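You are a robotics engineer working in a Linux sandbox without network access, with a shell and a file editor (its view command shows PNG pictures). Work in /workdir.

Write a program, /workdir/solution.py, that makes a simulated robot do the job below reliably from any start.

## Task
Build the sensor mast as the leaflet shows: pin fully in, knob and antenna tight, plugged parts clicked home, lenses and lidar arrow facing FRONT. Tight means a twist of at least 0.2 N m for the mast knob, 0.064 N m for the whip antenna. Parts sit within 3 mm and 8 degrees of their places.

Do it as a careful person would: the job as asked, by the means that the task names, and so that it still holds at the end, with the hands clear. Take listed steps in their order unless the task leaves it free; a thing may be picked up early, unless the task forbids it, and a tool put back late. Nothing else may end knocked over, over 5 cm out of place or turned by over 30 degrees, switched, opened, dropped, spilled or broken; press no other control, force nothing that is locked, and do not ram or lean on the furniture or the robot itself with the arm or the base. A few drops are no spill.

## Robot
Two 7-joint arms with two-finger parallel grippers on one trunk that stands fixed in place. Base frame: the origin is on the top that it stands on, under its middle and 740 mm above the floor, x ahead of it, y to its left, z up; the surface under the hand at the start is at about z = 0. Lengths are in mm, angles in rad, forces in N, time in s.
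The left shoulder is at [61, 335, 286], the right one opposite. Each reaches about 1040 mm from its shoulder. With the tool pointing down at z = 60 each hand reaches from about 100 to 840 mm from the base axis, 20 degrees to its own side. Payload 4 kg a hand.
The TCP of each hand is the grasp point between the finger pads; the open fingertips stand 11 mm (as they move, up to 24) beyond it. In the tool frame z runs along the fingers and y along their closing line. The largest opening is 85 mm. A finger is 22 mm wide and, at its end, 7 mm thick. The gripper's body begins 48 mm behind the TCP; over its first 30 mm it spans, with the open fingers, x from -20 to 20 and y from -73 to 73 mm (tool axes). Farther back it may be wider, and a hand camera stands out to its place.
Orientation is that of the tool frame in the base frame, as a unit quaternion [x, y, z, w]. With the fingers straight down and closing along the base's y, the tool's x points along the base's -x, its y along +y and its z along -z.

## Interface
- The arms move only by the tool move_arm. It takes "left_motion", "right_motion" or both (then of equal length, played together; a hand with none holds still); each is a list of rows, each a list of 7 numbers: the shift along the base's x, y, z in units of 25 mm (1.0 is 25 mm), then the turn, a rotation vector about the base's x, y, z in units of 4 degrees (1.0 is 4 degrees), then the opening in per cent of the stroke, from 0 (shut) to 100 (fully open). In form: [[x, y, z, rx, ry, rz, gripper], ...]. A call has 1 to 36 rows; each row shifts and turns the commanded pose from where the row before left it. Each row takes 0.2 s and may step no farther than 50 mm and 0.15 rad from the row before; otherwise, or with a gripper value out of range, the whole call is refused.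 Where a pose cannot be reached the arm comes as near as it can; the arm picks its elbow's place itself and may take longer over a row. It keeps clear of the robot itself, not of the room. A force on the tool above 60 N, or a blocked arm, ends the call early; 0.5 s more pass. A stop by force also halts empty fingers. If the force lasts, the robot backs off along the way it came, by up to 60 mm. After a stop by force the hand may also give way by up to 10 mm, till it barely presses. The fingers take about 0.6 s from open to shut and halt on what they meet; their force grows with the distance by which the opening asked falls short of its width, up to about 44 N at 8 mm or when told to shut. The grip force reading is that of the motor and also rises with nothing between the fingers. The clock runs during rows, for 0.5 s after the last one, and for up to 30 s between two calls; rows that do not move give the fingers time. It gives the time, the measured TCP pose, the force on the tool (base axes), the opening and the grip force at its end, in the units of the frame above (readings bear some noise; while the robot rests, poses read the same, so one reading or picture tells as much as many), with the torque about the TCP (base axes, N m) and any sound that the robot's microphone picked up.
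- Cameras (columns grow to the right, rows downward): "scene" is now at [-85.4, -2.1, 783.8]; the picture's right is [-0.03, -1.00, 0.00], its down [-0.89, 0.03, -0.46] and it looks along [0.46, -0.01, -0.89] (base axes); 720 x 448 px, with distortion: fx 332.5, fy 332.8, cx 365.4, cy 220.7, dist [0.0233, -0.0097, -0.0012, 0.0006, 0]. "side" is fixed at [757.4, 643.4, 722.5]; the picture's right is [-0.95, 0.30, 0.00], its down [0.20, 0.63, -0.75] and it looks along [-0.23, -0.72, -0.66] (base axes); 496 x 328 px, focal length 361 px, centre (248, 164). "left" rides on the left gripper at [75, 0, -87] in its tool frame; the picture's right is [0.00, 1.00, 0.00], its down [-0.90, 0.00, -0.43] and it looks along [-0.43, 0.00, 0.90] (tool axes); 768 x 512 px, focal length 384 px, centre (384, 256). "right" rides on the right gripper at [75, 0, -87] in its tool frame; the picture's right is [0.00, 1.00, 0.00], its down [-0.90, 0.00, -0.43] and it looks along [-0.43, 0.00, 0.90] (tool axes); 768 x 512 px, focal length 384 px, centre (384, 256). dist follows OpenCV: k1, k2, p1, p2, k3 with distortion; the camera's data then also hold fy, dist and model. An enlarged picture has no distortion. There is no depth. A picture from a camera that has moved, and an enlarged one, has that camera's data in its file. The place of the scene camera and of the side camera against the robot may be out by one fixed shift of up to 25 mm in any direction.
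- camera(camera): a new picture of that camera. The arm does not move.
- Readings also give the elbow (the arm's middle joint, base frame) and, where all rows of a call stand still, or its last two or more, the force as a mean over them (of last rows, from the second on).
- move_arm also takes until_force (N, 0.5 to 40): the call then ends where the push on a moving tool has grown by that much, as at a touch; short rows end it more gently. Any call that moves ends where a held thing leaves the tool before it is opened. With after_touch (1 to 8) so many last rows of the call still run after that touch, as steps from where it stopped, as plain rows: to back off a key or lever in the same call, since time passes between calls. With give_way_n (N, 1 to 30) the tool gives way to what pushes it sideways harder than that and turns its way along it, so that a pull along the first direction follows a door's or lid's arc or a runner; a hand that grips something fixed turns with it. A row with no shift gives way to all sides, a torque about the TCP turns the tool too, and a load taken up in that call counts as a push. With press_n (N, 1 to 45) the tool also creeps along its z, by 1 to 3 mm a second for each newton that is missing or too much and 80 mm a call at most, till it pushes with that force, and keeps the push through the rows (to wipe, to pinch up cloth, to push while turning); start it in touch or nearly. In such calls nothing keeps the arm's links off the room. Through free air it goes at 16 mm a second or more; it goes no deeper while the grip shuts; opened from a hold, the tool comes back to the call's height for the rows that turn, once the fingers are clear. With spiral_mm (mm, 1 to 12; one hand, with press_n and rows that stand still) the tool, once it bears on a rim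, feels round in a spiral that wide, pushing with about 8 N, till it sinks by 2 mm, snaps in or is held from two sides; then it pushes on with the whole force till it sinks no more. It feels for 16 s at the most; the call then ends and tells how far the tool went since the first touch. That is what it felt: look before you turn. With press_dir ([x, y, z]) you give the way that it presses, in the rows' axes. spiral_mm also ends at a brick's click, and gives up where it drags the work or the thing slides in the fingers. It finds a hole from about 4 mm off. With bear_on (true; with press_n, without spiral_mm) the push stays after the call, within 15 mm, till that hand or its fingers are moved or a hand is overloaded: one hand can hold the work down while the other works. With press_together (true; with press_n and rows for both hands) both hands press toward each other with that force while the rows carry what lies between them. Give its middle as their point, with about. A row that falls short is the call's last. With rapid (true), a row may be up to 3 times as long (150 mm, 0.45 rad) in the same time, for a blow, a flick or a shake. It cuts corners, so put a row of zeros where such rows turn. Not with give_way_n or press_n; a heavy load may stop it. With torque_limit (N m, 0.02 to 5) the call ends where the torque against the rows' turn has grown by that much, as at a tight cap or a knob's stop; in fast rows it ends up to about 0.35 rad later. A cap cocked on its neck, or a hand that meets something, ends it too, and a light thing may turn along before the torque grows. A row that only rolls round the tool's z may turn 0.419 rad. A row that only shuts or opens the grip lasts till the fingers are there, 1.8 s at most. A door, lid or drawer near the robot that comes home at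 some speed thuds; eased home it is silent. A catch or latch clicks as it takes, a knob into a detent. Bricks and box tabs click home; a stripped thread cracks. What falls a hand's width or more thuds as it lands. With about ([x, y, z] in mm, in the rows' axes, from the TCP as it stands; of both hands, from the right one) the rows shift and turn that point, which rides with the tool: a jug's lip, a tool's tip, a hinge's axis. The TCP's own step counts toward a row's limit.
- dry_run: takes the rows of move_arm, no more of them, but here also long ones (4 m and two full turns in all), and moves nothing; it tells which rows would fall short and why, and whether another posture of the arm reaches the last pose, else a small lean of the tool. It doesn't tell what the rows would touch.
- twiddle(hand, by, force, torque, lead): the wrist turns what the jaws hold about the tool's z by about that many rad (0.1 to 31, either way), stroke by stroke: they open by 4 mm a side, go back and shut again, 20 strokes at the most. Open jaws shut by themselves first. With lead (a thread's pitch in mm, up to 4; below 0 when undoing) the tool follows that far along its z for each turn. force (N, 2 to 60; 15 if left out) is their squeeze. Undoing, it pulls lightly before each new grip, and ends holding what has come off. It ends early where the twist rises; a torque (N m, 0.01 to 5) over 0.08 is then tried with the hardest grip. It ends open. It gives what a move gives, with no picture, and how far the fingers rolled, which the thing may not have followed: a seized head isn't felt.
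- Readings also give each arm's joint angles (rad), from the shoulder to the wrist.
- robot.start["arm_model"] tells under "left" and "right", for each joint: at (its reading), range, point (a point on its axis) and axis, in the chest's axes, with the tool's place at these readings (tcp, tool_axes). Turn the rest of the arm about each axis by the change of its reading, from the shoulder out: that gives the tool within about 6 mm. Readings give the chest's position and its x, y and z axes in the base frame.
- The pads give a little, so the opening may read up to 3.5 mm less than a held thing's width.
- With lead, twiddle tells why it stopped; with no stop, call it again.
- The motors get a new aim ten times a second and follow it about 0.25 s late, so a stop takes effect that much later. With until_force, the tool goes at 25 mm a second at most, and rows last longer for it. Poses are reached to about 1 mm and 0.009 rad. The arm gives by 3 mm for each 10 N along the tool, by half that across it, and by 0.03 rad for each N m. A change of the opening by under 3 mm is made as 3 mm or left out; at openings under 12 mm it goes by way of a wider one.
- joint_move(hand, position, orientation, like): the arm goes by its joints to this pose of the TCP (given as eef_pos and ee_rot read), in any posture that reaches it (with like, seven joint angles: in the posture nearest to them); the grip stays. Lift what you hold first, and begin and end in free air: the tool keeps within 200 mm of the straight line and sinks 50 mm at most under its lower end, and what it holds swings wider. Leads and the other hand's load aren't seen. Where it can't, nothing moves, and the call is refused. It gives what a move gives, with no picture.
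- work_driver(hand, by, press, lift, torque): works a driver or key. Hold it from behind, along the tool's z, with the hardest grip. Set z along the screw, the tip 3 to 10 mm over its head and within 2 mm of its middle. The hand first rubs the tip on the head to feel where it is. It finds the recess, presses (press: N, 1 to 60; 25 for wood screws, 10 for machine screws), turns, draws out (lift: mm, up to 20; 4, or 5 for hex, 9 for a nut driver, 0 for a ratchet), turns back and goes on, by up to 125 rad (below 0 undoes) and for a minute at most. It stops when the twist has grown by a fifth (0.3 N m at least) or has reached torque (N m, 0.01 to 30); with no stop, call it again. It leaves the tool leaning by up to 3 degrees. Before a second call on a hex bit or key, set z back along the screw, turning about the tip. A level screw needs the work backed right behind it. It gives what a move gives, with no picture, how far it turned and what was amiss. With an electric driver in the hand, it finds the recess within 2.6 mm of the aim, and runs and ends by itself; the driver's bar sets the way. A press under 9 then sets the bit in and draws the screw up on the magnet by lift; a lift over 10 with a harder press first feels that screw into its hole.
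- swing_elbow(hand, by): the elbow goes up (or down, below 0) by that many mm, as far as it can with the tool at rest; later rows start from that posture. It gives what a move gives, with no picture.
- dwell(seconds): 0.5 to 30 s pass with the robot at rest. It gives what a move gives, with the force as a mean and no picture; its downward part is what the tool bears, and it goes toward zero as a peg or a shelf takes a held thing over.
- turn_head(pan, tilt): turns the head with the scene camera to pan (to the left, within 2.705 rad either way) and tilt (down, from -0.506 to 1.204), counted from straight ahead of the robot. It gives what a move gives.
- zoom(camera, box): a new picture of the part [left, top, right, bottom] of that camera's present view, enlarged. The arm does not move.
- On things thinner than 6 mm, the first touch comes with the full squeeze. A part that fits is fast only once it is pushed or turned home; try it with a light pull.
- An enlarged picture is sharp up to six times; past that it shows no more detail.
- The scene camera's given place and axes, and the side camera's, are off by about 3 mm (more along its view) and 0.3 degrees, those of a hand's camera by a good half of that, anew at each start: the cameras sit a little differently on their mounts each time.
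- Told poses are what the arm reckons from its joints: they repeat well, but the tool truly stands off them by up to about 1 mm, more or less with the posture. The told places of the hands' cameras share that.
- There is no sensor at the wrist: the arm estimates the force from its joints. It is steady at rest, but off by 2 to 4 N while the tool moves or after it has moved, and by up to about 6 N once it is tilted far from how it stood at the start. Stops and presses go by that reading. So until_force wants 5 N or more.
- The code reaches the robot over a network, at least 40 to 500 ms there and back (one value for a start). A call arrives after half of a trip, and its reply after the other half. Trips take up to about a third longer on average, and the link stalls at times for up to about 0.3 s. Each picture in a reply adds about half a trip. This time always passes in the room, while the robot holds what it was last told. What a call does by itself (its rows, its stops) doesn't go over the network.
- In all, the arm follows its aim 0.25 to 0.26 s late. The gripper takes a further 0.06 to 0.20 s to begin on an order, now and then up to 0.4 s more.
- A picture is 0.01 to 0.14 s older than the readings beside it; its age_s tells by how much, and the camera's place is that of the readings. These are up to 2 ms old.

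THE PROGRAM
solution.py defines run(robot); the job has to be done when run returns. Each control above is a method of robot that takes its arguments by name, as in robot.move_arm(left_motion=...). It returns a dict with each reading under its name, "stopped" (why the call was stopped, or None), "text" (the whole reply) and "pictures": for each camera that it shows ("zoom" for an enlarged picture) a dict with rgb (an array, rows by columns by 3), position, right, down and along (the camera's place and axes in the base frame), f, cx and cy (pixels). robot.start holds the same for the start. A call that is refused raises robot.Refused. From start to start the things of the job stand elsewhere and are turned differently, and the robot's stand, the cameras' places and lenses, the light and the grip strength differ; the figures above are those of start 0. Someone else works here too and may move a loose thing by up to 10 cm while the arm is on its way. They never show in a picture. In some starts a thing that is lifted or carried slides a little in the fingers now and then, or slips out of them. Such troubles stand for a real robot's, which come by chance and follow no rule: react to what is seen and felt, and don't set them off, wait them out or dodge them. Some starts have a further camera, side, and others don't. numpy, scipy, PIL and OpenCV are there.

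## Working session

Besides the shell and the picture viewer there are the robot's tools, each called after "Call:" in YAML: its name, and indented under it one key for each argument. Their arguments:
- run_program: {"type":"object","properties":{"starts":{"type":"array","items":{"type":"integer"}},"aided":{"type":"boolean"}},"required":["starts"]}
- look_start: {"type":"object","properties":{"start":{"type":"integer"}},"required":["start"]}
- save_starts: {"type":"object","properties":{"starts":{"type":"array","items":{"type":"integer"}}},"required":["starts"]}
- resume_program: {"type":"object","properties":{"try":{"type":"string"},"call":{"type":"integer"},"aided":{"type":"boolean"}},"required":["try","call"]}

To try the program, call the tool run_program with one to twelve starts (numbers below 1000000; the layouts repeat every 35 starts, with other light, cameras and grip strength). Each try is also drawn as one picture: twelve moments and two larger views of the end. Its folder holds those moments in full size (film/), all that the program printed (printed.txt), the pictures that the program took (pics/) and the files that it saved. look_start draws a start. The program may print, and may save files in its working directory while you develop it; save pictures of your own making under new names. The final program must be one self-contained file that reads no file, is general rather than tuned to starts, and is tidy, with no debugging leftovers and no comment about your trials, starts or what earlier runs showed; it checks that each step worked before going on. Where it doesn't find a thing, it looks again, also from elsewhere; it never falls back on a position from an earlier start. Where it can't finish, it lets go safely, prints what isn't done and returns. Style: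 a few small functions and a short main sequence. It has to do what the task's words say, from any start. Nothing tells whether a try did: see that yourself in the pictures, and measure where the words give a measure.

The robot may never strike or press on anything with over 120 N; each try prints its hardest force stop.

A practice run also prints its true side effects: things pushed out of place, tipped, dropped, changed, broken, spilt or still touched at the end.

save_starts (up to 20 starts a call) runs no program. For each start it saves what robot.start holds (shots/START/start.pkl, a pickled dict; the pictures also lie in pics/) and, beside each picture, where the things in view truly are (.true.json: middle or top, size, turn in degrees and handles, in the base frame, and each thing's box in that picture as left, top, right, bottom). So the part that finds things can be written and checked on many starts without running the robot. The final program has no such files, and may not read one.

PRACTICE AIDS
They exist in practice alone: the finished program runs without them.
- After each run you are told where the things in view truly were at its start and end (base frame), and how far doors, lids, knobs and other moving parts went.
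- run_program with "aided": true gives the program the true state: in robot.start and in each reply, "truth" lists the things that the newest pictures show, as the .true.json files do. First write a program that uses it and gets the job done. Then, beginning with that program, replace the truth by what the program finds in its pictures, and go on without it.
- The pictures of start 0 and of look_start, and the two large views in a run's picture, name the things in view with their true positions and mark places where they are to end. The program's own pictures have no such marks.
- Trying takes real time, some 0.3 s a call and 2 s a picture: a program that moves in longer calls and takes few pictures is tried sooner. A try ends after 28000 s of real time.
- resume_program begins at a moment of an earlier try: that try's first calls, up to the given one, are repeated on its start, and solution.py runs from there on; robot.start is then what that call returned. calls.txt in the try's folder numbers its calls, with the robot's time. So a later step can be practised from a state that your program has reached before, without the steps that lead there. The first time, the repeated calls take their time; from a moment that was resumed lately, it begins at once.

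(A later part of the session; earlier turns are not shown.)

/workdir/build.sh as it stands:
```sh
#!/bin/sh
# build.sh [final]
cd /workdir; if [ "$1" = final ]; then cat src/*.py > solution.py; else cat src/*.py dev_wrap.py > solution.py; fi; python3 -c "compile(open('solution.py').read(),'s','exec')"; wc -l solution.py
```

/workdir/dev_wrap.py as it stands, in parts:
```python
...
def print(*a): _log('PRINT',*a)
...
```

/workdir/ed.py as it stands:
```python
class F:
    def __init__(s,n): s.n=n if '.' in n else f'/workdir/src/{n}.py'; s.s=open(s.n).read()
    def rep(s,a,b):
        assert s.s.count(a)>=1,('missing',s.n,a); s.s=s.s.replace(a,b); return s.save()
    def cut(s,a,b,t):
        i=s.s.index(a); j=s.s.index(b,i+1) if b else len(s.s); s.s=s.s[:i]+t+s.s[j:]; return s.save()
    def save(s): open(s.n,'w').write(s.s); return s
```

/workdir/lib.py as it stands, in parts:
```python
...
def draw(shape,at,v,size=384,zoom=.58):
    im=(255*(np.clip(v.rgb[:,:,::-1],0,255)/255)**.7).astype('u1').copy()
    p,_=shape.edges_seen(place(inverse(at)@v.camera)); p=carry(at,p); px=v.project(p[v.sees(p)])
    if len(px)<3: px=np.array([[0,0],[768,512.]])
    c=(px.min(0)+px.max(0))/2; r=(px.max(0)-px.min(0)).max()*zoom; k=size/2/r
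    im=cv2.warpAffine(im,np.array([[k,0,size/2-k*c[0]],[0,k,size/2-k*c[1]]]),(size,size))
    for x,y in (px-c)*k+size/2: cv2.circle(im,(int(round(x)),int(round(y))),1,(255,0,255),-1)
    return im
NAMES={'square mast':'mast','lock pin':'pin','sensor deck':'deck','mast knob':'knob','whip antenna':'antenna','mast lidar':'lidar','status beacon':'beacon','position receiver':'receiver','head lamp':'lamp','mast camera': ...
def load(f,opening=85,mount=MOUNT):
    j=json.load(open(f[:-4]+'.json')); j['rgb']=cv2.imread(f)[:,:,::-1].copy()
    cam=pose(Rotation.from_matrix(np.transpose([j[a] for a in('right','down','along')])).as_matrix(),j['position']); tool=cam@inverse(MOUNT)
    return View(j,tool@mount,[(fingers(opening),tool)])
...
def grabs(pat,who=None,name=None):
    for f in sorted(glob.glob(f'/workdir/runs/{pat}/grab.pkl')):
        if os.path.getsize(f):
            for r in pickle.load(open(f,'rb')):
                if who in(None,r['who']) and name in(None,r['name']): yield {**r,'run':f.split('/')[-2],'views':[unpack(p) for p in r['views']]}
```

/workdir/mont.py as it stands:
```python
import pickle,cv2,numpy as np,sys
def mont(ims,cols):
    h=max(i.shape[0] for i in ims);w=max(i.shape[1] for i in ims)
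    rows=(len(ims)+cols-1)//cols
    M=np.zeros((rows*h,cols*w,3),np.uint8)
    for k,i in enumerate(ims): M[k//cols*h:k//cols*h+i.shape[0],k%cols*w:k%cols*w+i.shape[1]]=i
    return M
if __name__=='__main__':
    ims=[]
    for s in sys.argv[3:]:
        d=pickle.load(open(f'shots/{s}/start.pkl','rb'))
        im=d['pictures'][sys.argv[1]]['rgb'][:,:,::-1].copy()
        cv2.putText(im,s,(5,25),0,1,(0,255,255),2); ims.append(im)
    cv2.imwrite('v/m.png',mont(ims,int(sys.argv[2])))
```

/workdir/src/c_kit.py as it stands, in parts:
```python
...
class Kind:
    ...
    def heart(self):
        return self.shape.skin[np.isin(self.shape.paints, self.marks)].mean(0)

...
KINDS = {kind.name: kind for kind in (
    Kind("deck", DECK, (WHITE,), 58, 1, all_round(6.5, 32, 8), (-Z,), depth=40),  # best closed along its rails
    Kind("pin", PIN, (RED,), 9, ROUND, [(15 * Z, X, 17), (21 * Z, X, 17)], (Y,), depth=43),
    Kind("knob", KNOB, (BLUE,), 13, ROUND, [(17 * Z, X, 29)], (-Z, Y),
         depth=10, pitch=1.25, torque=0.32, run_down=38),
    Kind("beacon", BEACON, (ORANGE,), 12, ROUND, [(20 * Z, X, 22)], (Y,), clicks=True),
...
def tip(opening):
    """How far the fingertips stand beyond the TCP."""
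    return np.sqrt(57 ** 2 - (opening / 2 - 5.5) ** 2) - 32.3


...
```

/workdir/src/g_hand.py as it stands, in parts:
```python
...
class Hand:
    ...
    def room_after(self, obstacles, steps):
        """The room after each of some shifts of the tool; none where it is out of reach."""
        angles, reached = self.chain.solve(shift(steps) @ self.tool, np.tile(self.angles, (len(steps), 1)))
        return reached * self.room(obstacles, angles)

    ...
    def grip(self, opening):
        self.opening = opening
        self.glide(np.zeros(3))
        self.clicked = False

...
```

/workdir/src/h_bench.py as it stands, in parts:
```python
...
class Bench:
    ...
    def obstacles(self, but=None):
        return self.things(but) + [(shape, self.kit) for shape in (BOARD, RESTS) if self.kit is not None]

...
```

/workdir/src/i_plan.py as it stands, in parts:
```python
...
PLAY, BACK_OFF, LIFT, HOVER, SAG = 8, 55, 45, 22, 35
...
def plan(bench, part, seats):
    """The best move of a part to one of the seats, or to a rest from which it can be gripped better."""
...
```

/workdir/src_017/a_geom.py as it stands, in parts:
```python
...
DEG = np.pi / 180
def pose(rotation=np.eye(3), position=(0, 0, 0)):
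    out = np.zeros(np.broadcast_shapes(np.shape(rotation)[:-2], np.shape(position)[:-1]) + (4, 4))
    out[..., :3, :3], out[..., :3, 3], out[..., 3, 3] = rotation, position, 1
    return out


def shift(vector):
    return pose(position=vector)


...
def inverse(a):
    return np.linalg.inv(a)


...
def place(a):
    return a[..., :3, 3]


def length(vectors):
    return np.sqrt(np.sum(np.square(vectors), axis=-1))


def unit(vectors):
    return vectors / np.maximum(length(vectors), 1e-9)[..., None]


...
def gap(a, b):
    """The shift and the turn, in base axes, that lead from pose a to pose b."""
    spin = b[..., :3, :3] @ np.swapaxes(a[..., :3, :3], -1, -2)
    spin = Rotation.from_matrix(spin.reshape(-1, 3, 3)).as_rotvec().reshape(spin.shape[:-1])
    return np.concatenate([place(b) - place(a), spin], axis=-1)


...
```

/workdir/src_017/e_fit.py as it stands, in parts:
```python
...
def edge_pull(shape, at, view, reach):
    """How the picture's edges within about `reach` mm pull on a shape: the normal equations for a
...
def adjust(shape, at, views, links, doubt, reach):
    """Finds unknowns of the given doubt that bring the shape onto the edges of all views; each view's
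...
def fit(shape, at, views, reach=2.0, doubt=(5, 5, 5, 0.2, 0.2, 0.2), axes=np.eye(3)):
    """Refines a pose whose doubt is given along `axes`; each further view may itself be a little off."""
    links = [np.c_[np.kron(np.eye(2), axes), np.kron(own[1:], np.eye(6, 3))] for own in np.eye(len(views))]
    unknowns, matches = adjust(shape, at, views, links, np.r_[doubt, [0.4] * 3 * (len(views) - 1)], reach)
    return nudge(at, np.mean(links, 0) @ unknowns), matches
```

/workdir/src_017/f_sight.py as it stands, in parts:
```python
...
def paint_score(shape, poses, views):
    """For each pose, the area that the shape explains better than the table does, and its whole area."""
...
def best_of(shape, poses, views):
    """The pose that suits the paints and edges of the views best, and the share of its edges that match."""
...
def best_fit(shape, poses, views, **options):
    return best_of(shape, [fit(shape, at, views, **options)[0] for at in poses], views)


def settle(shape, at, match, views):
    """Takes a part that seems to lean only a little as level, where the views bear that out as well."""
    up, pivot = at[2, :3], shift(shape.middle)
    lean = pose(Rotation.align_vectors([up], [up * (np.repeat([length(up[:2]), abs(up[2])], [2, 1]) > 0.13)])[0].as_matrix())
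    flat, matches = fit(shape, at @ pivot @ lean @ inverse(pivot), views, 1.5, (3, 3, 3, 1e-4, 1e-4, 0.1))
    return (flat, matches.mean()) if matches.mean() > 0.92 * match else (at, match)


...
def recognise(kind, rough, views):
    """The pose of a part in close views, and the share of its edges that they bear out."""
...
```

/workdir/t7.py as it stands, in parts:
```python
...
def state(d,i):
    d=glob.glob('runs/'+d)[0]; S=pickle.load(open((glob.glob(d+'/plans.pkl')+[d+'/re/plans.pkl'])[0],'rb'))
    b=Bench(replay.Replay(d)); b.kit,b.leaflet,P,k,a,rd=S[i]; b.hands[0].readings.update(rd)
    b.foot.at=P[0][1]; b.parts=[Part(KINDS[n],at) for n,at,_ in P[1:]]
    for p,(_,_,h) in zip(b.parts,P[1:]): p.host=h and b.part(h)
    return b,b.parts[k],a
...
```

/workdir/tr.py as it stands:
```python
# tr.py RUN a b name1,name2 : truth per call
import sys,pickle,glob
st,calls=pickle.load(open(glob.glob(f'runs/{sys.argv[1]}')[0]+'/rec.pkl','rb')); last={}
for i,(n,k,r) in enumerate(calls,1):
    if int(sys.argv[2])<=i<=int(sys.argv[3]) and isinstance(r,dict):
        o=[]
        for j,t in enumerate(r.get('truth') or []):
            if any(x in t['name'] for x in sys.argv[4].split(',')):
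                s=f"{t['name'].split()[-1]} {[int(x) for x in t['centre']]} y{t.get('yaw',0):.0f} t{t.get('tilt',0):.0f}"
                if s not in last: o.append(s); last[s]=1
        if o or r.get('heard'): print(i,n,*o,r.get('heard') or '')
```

```bash
cd /workdir && sed -n '1,/^def guesses/p' src/f_sight.py | head -105; cat g1.out g2.out
```

```text
# ------------------------------------------------------------------ recognising things

ON_TABLE = (9, 9, 0.01, 1e-5, 1e-5, 0.1)  # the doubt about a thing that stands level at a known height
GOOD_MATCH = 0.4


def paint_score(shape, poses, views):
    """For each pose, the area that the shape explains better than the table does, and its whole area."""
    total, back = np.zeros((2, len(poses))), inverse(poses)
    for view in views:
        pixels = view.pixels(shape.skin, poses)
        likeness = view.likeness.take(pixels + shape.paints * view.free.size) * view.free.take(pixels)
        area = shape.skin_seen(place(back @ view.camera))
        total += [np.sum(area * likeness, 1), area.sum(1)]
    return total


def distinct(poses, twins):
    """Which poses differ from all those before them."""
    z_alike, x_alike = (poses[:, :3, axis] @ poses[:, :3, axis].T for axis in (2, 0))
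    x_alike = np.abs(np.sin(np.arccos(np.clip(x_alike, -1, 1)) * twins / 2)) < 0.13 * twins
    near = length(place(poses)[:, None] - place(poses)) < 10
    return ~np.triu((z_alike > 0.97) & x_alike & near, 1).any(0)


def storey(height):
    """About the height of what lies under a thing: the table or the mounted deck."""
    return np.where(height > 100, DECK_TOP - 5, 0)


def search(shape, poses, views, wobble, twins=1, effort=300):
    """Lets the best of the given poses climb to where the shape's paints suit the views; best first."""
    dice, pivot = np.random.default_rng(0), shift(shape.middle)
    scores = np.concatenate([paint_score(shape.rough, batch, views)[0]
                             for batch in np.array_split(poses, len(poses) // 2000 + 1)])
    for keep, size in zip(np.geomspace(effort / 2, effort / 20, 14).astype(int), np.geomspace(1, 0.12, 14)):
        poses = poses[np.argsort(-scores)[:2 * keep]]
        poses = poses[distinct(poses, twins)][:keep]
        brood = 3 * effort // len(poses)
        steps = dice.normal(size=(len(poses) * brood, 6)) * wobble * size
        steps[::brood] = 0
        trials = nudge(np.repeat(poses @ pivot, brood, 0), steps) @ inverse(pivot)
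        if wobble[2]:
            lowest = trials[:, 2, 3] + (trials[:, 2, :3] @ shape.corners.T).min(1)
            trials[:, 2, 3] += np.clip(lowest, storey(lowest) - 1, storey(lowest) + FOOT_TOP) - lowest
        scores = paint_score(shape, trials, views)[0]
        best = scores.reshape(-1, brood).argmax(1) + np.arange(len(poses)) * brood
        poses, scores = trials[best], scores[best]
    poses = poses[np.argsort(-scores)]
    return poses[distinct(poses, twins)]


def best_of(shape, poses, views):
    """The pose that suits the paints and edges of the views best, and the share of its edges that match."""
    matches = [np.concatenate([edge_pull(shape, at, view, 0.25)[2] for view in views]) for at in poses]
    explained, whole = paint_score(shape, np.array(poses), views)
    edges = np.array([np.sum(match - 0.3) for match in matches]) / max(map(len, matches))
    best = np.argmax(explained / whole.max() + 1.5 * edges)
    return poses[best], matches[best].mean()


def best_fit(shape, poses, views, **options):
    return best_of(shape, [fit(shape, at, views, **options)[0] for at in poses], views)


def settle(shape, at, match, views):
    """Takes a part that seems to lean only a little as level, where the views bear that out as well."""
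    up, pivot = at[2, :3], shift(shape.middle)
    lean = pose(Rotation.align_vectors([up], [up * (np.repeat([length(up[:2]), abs(up[2])], [2, 1]) > 0.13)])[0].as_matrix())
    flat, matches = fit(shape, at @ pivot @ lean @ inverse(pivot), views, 1.5, (3, 3, 3, 1e-4, 1e-4, 0.1))
    return (flat, matches.mean()) if matches.mean() > 0.92 * match else (at, match)


def cross_hole(at, views):
    """Above 0 where the views show the mast's hole as this pose has it, below 0 where on the other faces."""
    total, span = 0, np.arange(-3, 3.1, 0.5)
    for view, (sign, face) in itertools.product(views, zip((1, -1, 1, -1), at @ turn(Z, [0, 90, 180, 270]) @ MAST_HOLE)):
        points = carry(face, grid(span, span + 1, 0.3).reshape(-1, 3))
        squareness = unit(place(view.camera) - place(face)) @ face[:3, 2]
        if squareness > 0.15 and view.sees(points).all():
            contrast = sample(view.logs[..., 1], view.project(points).reshape(len(span), -1, 2)).std(1).mean()
            total += sign * squareness * np.log(contrast / 0.035 + 0.1)
    return total


def spots(kind, views, kit, heights):
    """Where on the table the views show a blot of the kind's paints, and how clearly; the clearest first."""
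    found = []
    for height in heights:
        points = carry(kit, grid(np.arange(-520, 560, 3), np.arange(-230, 300, 3), height))
        marked, free = 0, np.float32(0.3)
        for view in views:
            pixels = view.pixels(points.reshape(-1, 3)).reshape(points.shape[:2])
            marked += (np.maximum(view.likeness[list(kind.marks)].max(0), 0) * view.free).take(pixels)
            free += view.free.take(pixels)
        inner, outer = (np.divide(*(cv2.GaussianBlur(image, (0, 0), kind.blot * size) for image in (marked, free)))
                        for size in (0.2, 0.55))
        blots = inner - 1.3 * outer
        peaks = (blots == cv2.dilate(blots, np.ones((int(kind.blot) | 1,) * 2))) & (blots > 0.12)
        found += zip(blots[peaks], points[peaks])
    return sorted(found, key=lambda spot: -spot[0])


def guesses(kind, spot, views, effort=300):
/workdir/runs/018_start8 639 639
/workdir/runs/018_start0 439 439
```

```bash
cd /workdir && cat > t20.py <<'E'
from lib import *
import lib
R=[r for r in grabs('018_start8','inspect') if r['name'] in('lamp','camera')]
ims=[]
for i in (0,2,3,9,12):
    r=R[i]; k=KINDS[r['name']]; sh=k.shape; V=r['views']; heart=shift(k.heart)
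    flips=r['out']@heart@pose(Rotation.create_group("O").as_matrix())@inverse(heart)
    P=[r['out'],fit(sh,r['at'],V)[0]]+[fit(sh,f,V,3)[0] for f in flips]
    M=[np.concatenate([edge_pull(sh,at,v,.25)[2] for v in V]) for at in P]
    ex,wh=paint_score(sh,np.array(P),V); ed=np.array([np.sum(m-.3) for m in M])/max(map(len,M)); sc=ex/wh.max()+1.5*ed
    print(i,r['name'],'angle',np.arccos(unit(place(V[0].camera)-place(P[0]))@unit(place(V[1].camera)-place(P[0])))/DEG)
    for j in [0,1,*np.argsort(-sc)[:3]]: print(f'   {j} sc {sc[j]:.2f} paint {ex[j]/wh.max():.2f} m {M[j].mean():.2f}',place(P[j]@shift(sh.middle)),P[j][2,:3])
    ims+=[draw(sh,P[j],v,200) for j in (0,np.argmax(sc)) for v in V]
cv2.imwrite('v/m.png',np.hstack([np.vstack(ims[i:i+4]) for i in range(0,len(ims),4)]))
E
OMP_NUM_THREADS=1 python3 t20.py
```

```text
0 lamp angle 50.06660438949086
   0 sc 0.64 paint 0.57 m 0.38 [328.21 376.98  15.16] [-0.43  0.75  0.5 ]
   1 sc 0.64 paint 0.59 m 0.35 [330.27 375.08  12.67] [0.86 0.01 0.51]
   0 sc 0.64 paint 0.57 m 0.38 [328.21 376.98  15.16] [-0.43  0.75  0.5 ]
   5 sc 0.64 paint 0.57 m 0.38 [328.22 376.98  15.16] [-0.43  0.75  0.5 ]
   1 sc 0.64 paint 0.59 m 0.35 [330.27 375.08  12.67] [0.86 0.01 0.51]
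2 lamp angle 48.61938594603997
   0 sc 0.76 paint 0.61 m 0.46 [736.95 212.19  20.33] [-0.12  0.99  0.  ]
   1 sc 0.66 paint 0.68 m 0.29 [739.01 210.01  22.93] [ 1. -0.  0.]
   5 sc 0.78 paint 0.62 m 0.47 [736.87 212.11  20.39] [-0.12  0.99  0.01]
   0 sc 0.76 paint 0.61 m 0.46 [736.95 212.19  20.33] [-0.12  0.99  0.  ]
   1 sc 0.66 paint 0.68 m 0.29 [739.01 210.01  22.93] [ 1. -0.  0.]
3 lamp angle 50.20784339478986
   0 sc 0.71 paint 0.69 m 0.31 [249.99 167.74  26.67] [-0.99  0.15 -0.  ]
   1 sc 0.58 paint 0.63 m 0.26 [249.3  168.35  26.81] [-1.   -0.02 -0.01]
   5 sc 0.72 paint 0.70 m 0.32 [250.06 167.75  26.65] [-0.99  0.15 -0.01]
   0 sc 0.71 paint 0.69 m 0.31 [249.99 167.74  26.67] [-0.99  0.15 -0.  ]
   3 sc 0.61 paint 0.58 m 0.33 [245.08 162.33  26.79] [0.99 0.13 0.02]
9 lamp angle 48.59690131724155
   0 sc 0.90 paint 0.71 m 0.44 [496.7  299.89  20.22] [-0.98 -0.04  0.19]
   1 sc 0.78 paint 0.72 m 0.34 [497.41 300.04  20.85] [-1.   -0.    0.01]
   0 sc 0.90 paint 0.71 m 0.44 [496.7  299.89  20.22] [-0.98 -0.04  0.19]
   5 sc 0.78 paint 0.72 m 0.35 [497.4  300.03  20.83] [-1.   -0.    0.01]
   1 sc 0.78 paint 0.72 m 0.34 [497.41 300.04  20.85] [-1.   -0.    0.01]
12 camera angle 54.8575004190434
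   0 sc 0.65 paint 0.63 m 0.32 [751.4  350.25  34.75] [-1.  0.  0.]
   1 sc 0.58 paint 0.64 m 0.24 [753.14 354.44  30.95] [ 0. -0.  1.]
   5 sc 0.67 paint 0.64 m 0.33 [751.51 350.56  34.95] [-1.    0.    0.03]
   3 sc 0.65 paint 0.63 m 0.31 [754.53 357.68  34.97] [ 1.   -0.01 -0.02]
   0 sc 0.65 paint 0.63 m 0.32 [751.4  350.25  34.75] [-1.  0.  0.]
```

View /workdir/v/m.png

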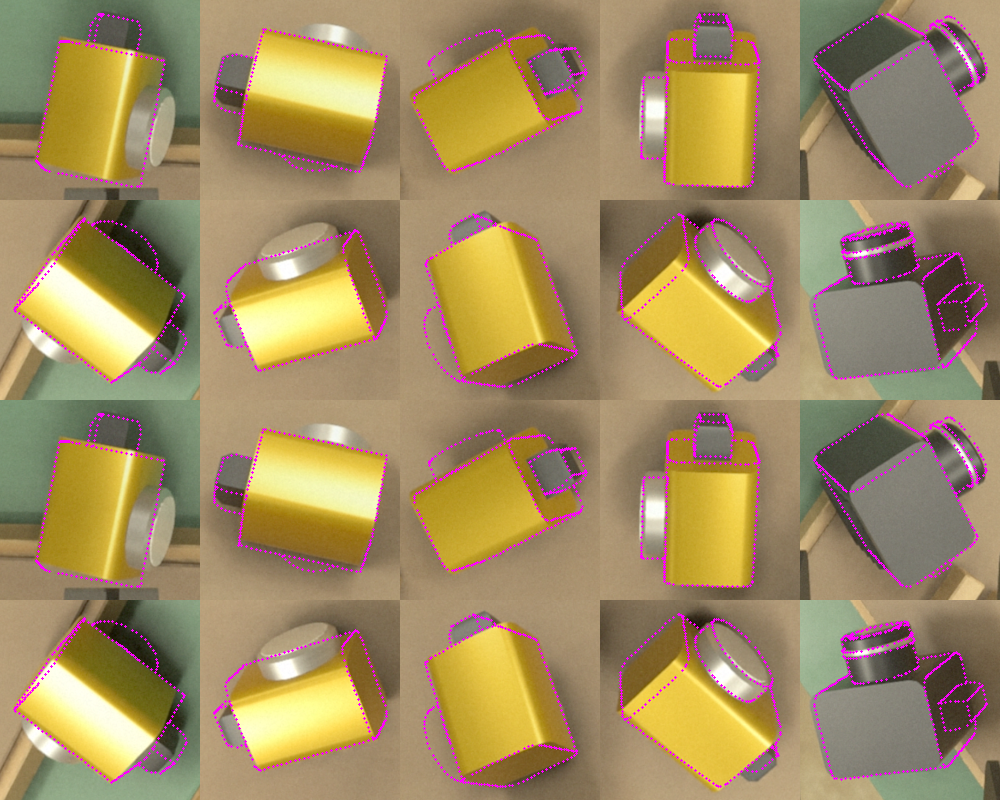

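```bash
cd /workdir && grep -n "best_of" src/*.py; python3 - <<'E'
from ed import F
F('f_sight').cut("def best_of(","def settle(",'''def best_fit(shape, poses, views, **options):
    """Fits from each pose; gives the fit that suits paints and edges best, and the share of its edges that match."""
    poses, matches = zip(*(fit(shape, at, views, **options) for at in poses))
    explained, whole = paint_score(shape, np.array(poses), views)
    edges = np.array([np.sum(match - 0.3) for match in matches]) / max(map(len, matches))
    best = np.argmax(explained / whole.max() + 1.5 * edges)
    return poses[best], matches[best].mean()


''')
E
cat > t21.py <<'E'
# t21.py GLOB : recognise() on recorded inspections against the recorded result and truth
from lib import *
def err(r,at):
    sh=KINDS[r['name']].shape; T=[t for t in r['truth'] if NAMES.get(t['name'])==r['name']]
    if not T: return '-'
    mid=place(at@shift(sh.middle)); t=min(T,key=lambda t:length(mid-t['centre']))
    return f"{(mid-t['centre']).round()} tilt {np.arccos(np.clip(at[2,2],-1,1))/DEG:.0f}/{t['tilt']}"
O={}
for r in grabs(sys.argv[1],'inspect'):
    k=KINDS[r['name']]; V=r['views']; at,m=recognise(k,r['at'],V)
    links=[np.c_[np.eye(6),np.kron(own[1:],np.eye(6,3))] for own in np.eye(2)]
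    u=adjust(k.shape,at,V,links,np.r_[5,5,5,.2,.2,.2,.4,.4,.4],2)[0]; O.setdefault(r['run'],[]).append(length(u[6:]))
    d=np.array([gap(r['out']@shift(k.shape.middle),a@shift(k.shape.middle)) for a in at@k.turns]); d=d[np.argmin(length(d[:,3:]))]
    if length(d[:3])>1.5 or length(d[3:])>(.15 if k.twins>4 else .07) or m<.56: print(r['run'],r['call'],r['name'],f'm {m:.2f} d {length(d[:3]):.1f} {length(d[3:])/DEG:.0f}','old',err(r,r['out']),'new',err(r,at),flush=True)
for a,b in O.items(): print(a,np.percentile(b,[50,100]).round(1))
E
cat g1.out g2.out | wc -l; OMP_NUM_THREADS=1 timeout 500 python3 t21.py 018_start8
```

```text
src/f_sight.py:53:def best_of(shape, poses, views):
src/f_sight.py:63:    return best_of(shape, [fit(shape, at, views, **options)[0] for at in poses], views)
10
018_start8 264 lamp m 0.74 d 4.1 118 old [-5. -0.  0.] tilt 60/60 new [-1. -1.  1.] tilt 60/60
018_start8 302 lamp m 0.71 d 4.0 97 old [-1.  2. -2.] tilt 90/90 new [1. 0. 1.] tilt 90/90
018_start8 322 lamp m 0.85 d 3.3 81 old [-2.  3.  3.] tilt 90/90 new [-0.  1.  0.] tilt 90/90
018_start8 466 lamp m 0.76 d 1.0 11 old [-2. -0. -2.] tilt 79/90 new [-2.  0. -1.] tilt 90/90
018_start8 533 camera m 0.70 d 5.9 90 old [-3. -4.  3.] tilt 90/0 new [-1.  0. -1.] tilt 0/0
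018_start8 [0.7 1.8]
```

```bash
cd /workdir && export OMP_NUM_THREADS=1 OPENBLAS_NUM_THREADS=1; (timeout 570 python3 t21.py '018_start[0-35-79]*' > o1.txt &  timeout 570 python3 t21.py '017_*' > o2.txt; wait); cat o1.txt o2.txt
```

```text
018_start0 323 camera m 0.80 d 7.9 180 old [ 3. -3.  7.] tilt 147/33 new [0. 0. 0.] tilt 33/33
018_start10 459 camera m 0.75 d 7.9 180 old [-3. -3.  6.] tilt 147/33 new [ 0.  0. -1.] tilt 33/33
018_start14 335 lidar m 0.54 d 0.0 0 old [-0. -0. -1.] tilt 90/91 new [-0. -0. -1.] tilt 90/91
018_start14 361 lidar m 0.54 d 0.0 0 old [ 0. -0. -1.] tilt 90/91 new [ 0. -0. -1.] tilt 90/91
018_start14 387 lidar m 0.54 d 0.0 0 old [-0.  0. -1.] tilt 90/91 new [-0.  0. -1.] tilt 90/91
018_start14 413 lidar m 0.54 d 0.0 0 old [ 0. -0. -1.] tilt 90/91 new [ 0. -0. -1.] tilt 90/91
018_start6 468 camera m 0.50 d 0.0 0 old [118.  -0.  17.] tilt 117/180 new [118.  -0.  17.] tilt 117/180
018_start7 61 mast m 0.23 d 0.0 0 old [ -4. -66. -24.] tilt 21/0 new [ -4. -66. -24.] tilt 21/0
018_start0 [0.5 0.7]
018_start10 [0.5 1.7]
018_start12 [0.4 0.9]
018_start14 [0.6 1. ]
018_start3 [0.3 0.7]
018_start5 [0.4 0.9]
018_start6 [0.4 1.3]
018_start7 [0.6 0.8]
018_start9 [0.4 1.1]
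017_start20 266 lamp m 0.20 d 0.0 0 old [-219. -473. -100.] tilt 77/1 new [-219. -473. -100.] tilt 77/1
017_start8 145 antenna m 0.54 d 0.0 0 old [-1.  0. -1.] tilt 90/90 new [-1.  0. -1.] tilt 90/90
017_start8 158 antenna m 0.53 d 0.1 4 old [-1.  0. -1.] tilt 90/90 new [-1.  0. -1.] tilt 90/90
017_start8 184 antenna m 0.52 d 0.0 0 old [-1.  0. -1.] tilt 90/90 new [-1.  0. -1.] tilt 90/90
017_start8 210 antenna m 0.52 d 0.3 6 old [-1.  0. -2.] tilt 90/90 new [-1.  0. -2.] tilt 90/90
017_start8 236 antenna m 0.49 d 0.1 4 old [-1.  0. -1.] tilt 90/90 new [-1.  0. -1.] tilt 90/90
017_start1 [0.4 1. ]
017_start13 [0.4 0.8]
017_start20 [0.3 1.1]
017_start27 [0.4 2.8]
017_start31 [0.4 1.2]
017_start34 [0.3 1.3]
017_start4 [0.4 1.1]
017_start8 [0.4 1.8]
```

```bash
cd /workdir && cat > ctx.sh <<'E'
#!/bin/sh
# ctx.sh RUN 'pattern' before after
grep -B${3:-6} -A${4:-0} "$2" runs/$1/log.txt | sed "s/move_ //; s/{.until_force.: /uf/; s/ t[0-9]* / /; s/stopped //; s/([a-z]* hand): //; s/{'M.*\]}//; s/\.0\b//g" | cut -c1-${W:-135}
E
chmod +x ctx.sh; ./ctx.sh 018_start10 "PRINT camera: it does not sit" 14; python3 tr.py 018_start10 400 420 camera; ./ctx.sh 018_start6 "no longer lies" 5; ./ctx.sh 018_start5 "no longer lies" 5;  python3 tr.py 018_start5 0 80 deck
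```

```text
PLAN camera cost 5.4 left ASIDE w 36 tilts 27 60 tip [0 -8 14] cpu 4.9
  #405 l [0 0 0]  p [817.6 407.5 102.5] F [-2 3 -2] w 43.8  
  #406 l joint   p [841.4 379.5 103.7] F [-2 2 -1] w 43.8  
  #407 l joint   p [864.5 350.9 84.5] F [-1 3 -1] w 43.8  
   fit150 pick camera m0.83 n207 d [-1 -0.1 -0.1] [0 0 0.2] mid [894.9 339.5 14.3] tilt [33]
  #409 l [7.5 -3.2 -17.9]  p [871.4 347.4 66.5] F [-0 4 -2] w 43.8  
  #410 l [14.9 -5.4 -31.2] uf14} p [887 342.1 34.7] F [-1 3 1] w 43.8  
  #411 l [0 0 0]  p [886.9 342.2 35.4] F [-1 2 2] w 36  
  #412 l [0 0 45] uf20} p [886.9 342.8 80.2] F [-0 2 -2] w 36  
  #413 l joint   p [886.7 343.7 91.7] F [0 3 0] w 36  
  #414 l joint   p [808.1 283.5 91.1] F [-2 2 -1] w 36  
  #415 l joint   p [728.7 223.8 90.6] F [-3 3 -2] w 36  
   fit151 sight_load camera m0.21 n222 d [-0.9 1 -0.6] [0.5 0.4 -0.2] mid [741 211.5 76.9] tilt [1]
   fit152 sight_load camera m0.33 n1 d [2.2 0.1 1.8] [-0.1 3.8 -1.1] mid [742.7 209.8 76.2] tilt [4]
PRINT camera: it does not sit in the fingers as it should
400 joint_move camera [895, 339, 15] y70 t33 camera [298, 331, 32] y32 t0 
411 move_arm camera [895, 339, 16] y70 t33 
412 move_arm camera [895, 340, 60] y70 t33 
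413 joint_move camera [896, 340, 56] y70 t19 
414 joint_move camera [816, 265, 59] y46 t15 
415 joint_move camera [749, 204, 66] y45 t14 
416 zoom camera [749, 203, 67] y45 t14 
417 move_arm camera [749, 204, 102] y45 t14 
418 joint_move camera [740, 196, 105] y12 t20 
419 joint_move camera [743, 200, 102] y1 t14 
420 move_arm camera [742, 200, 33] y1 t14 
   fit172 inspect camera m0.50 n1 d [49.3 77.2 38.5] [71.8 105.5 -58.5] mid [330.5 258.8 49.4] tilt [117]
PLAN camera cost 6.1 left ASIDE w 41.5 tilts 27 20 tip [-9 -3 13] cpu 6.1
  #469 l [0 0 0]  p [335.4 229.7 153.7] F [-4 -1 2] w 49.6  
  #470 l joint   p [325 226.7 111.8] F [-3 -1 0] w 49.6  
   fit174 pick camera m0.08 n192 d [-0.9 1.3 0] [0 0 -0.4] mid [329.5 260.1 49.3] tilt [117]
PRINT camera: it no longer lies where it was
PLAN deck cost 1.3 right  w 32 tilts 10 10 tip [0 -1 2] cpu 1.8
  #74 r [0 0 0]  p [592.3 -159.6 229.3] F [2 -2 -2] w 40.5  
  #75 r joint   p [606.1 -226.2 113.4] F [0 1 0] w 40.5  
    TRUTH sensor deck [630 -229 30] 134 0
   fit34 pick deck m0.10 n428 d [1.2 -1.2 0] [-0.2 -0.2 -3.3] mid [606.3 -227.7 30.7] tilt [0]
PRINT deck: it no longer lies where it was
1 move_arm deck [605, -227, 30] y135 t0 
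75 joint_move deck [630, -229, 30] y134 t0 
76 zoom deck [635, -224, 30] y133 t0 
```

```bash
cd /workdir && ./build.sh && cp -r src src_022 && OMP_NUM_THREADS=1 timeout 300 python3 - <<'E'
from t7 import *
for d in ('018_start0','018_start10','018_start14','018_start6'):
    S=pickle.load(open('runs/'+d+'/plans.pkl','rb')); i=next(j for j,s in enumerate(S) if s[2][s[3]+1][0]=='deck')
    b,p,a=state(d,i); m=plan(b,p,*a); print(d,m.cost,m.hand.name,m.grip[:3,1],place(m.grip@shift(tip(32)*Z)), m.hand.room_after(b.obstacles(),[SAG*Z]))
E
```

```text
1748 solution.py
018_start0 1.2950453576712455 right [0. 1. 0.] [0. 0. 1.] [22.]
018_start10 2.1368024693198056 left [-0. -1.  0.] [ 0.72 -0.    2.39] [22.]
018_start14 1.3655459299237236 right [-0. -1.  0.] [-0.72  0.    2.39] [22.]
018_start6 1.7002723999363578 left [0. 1. 0.] [-0.72  0.    2.39] [22.]
```

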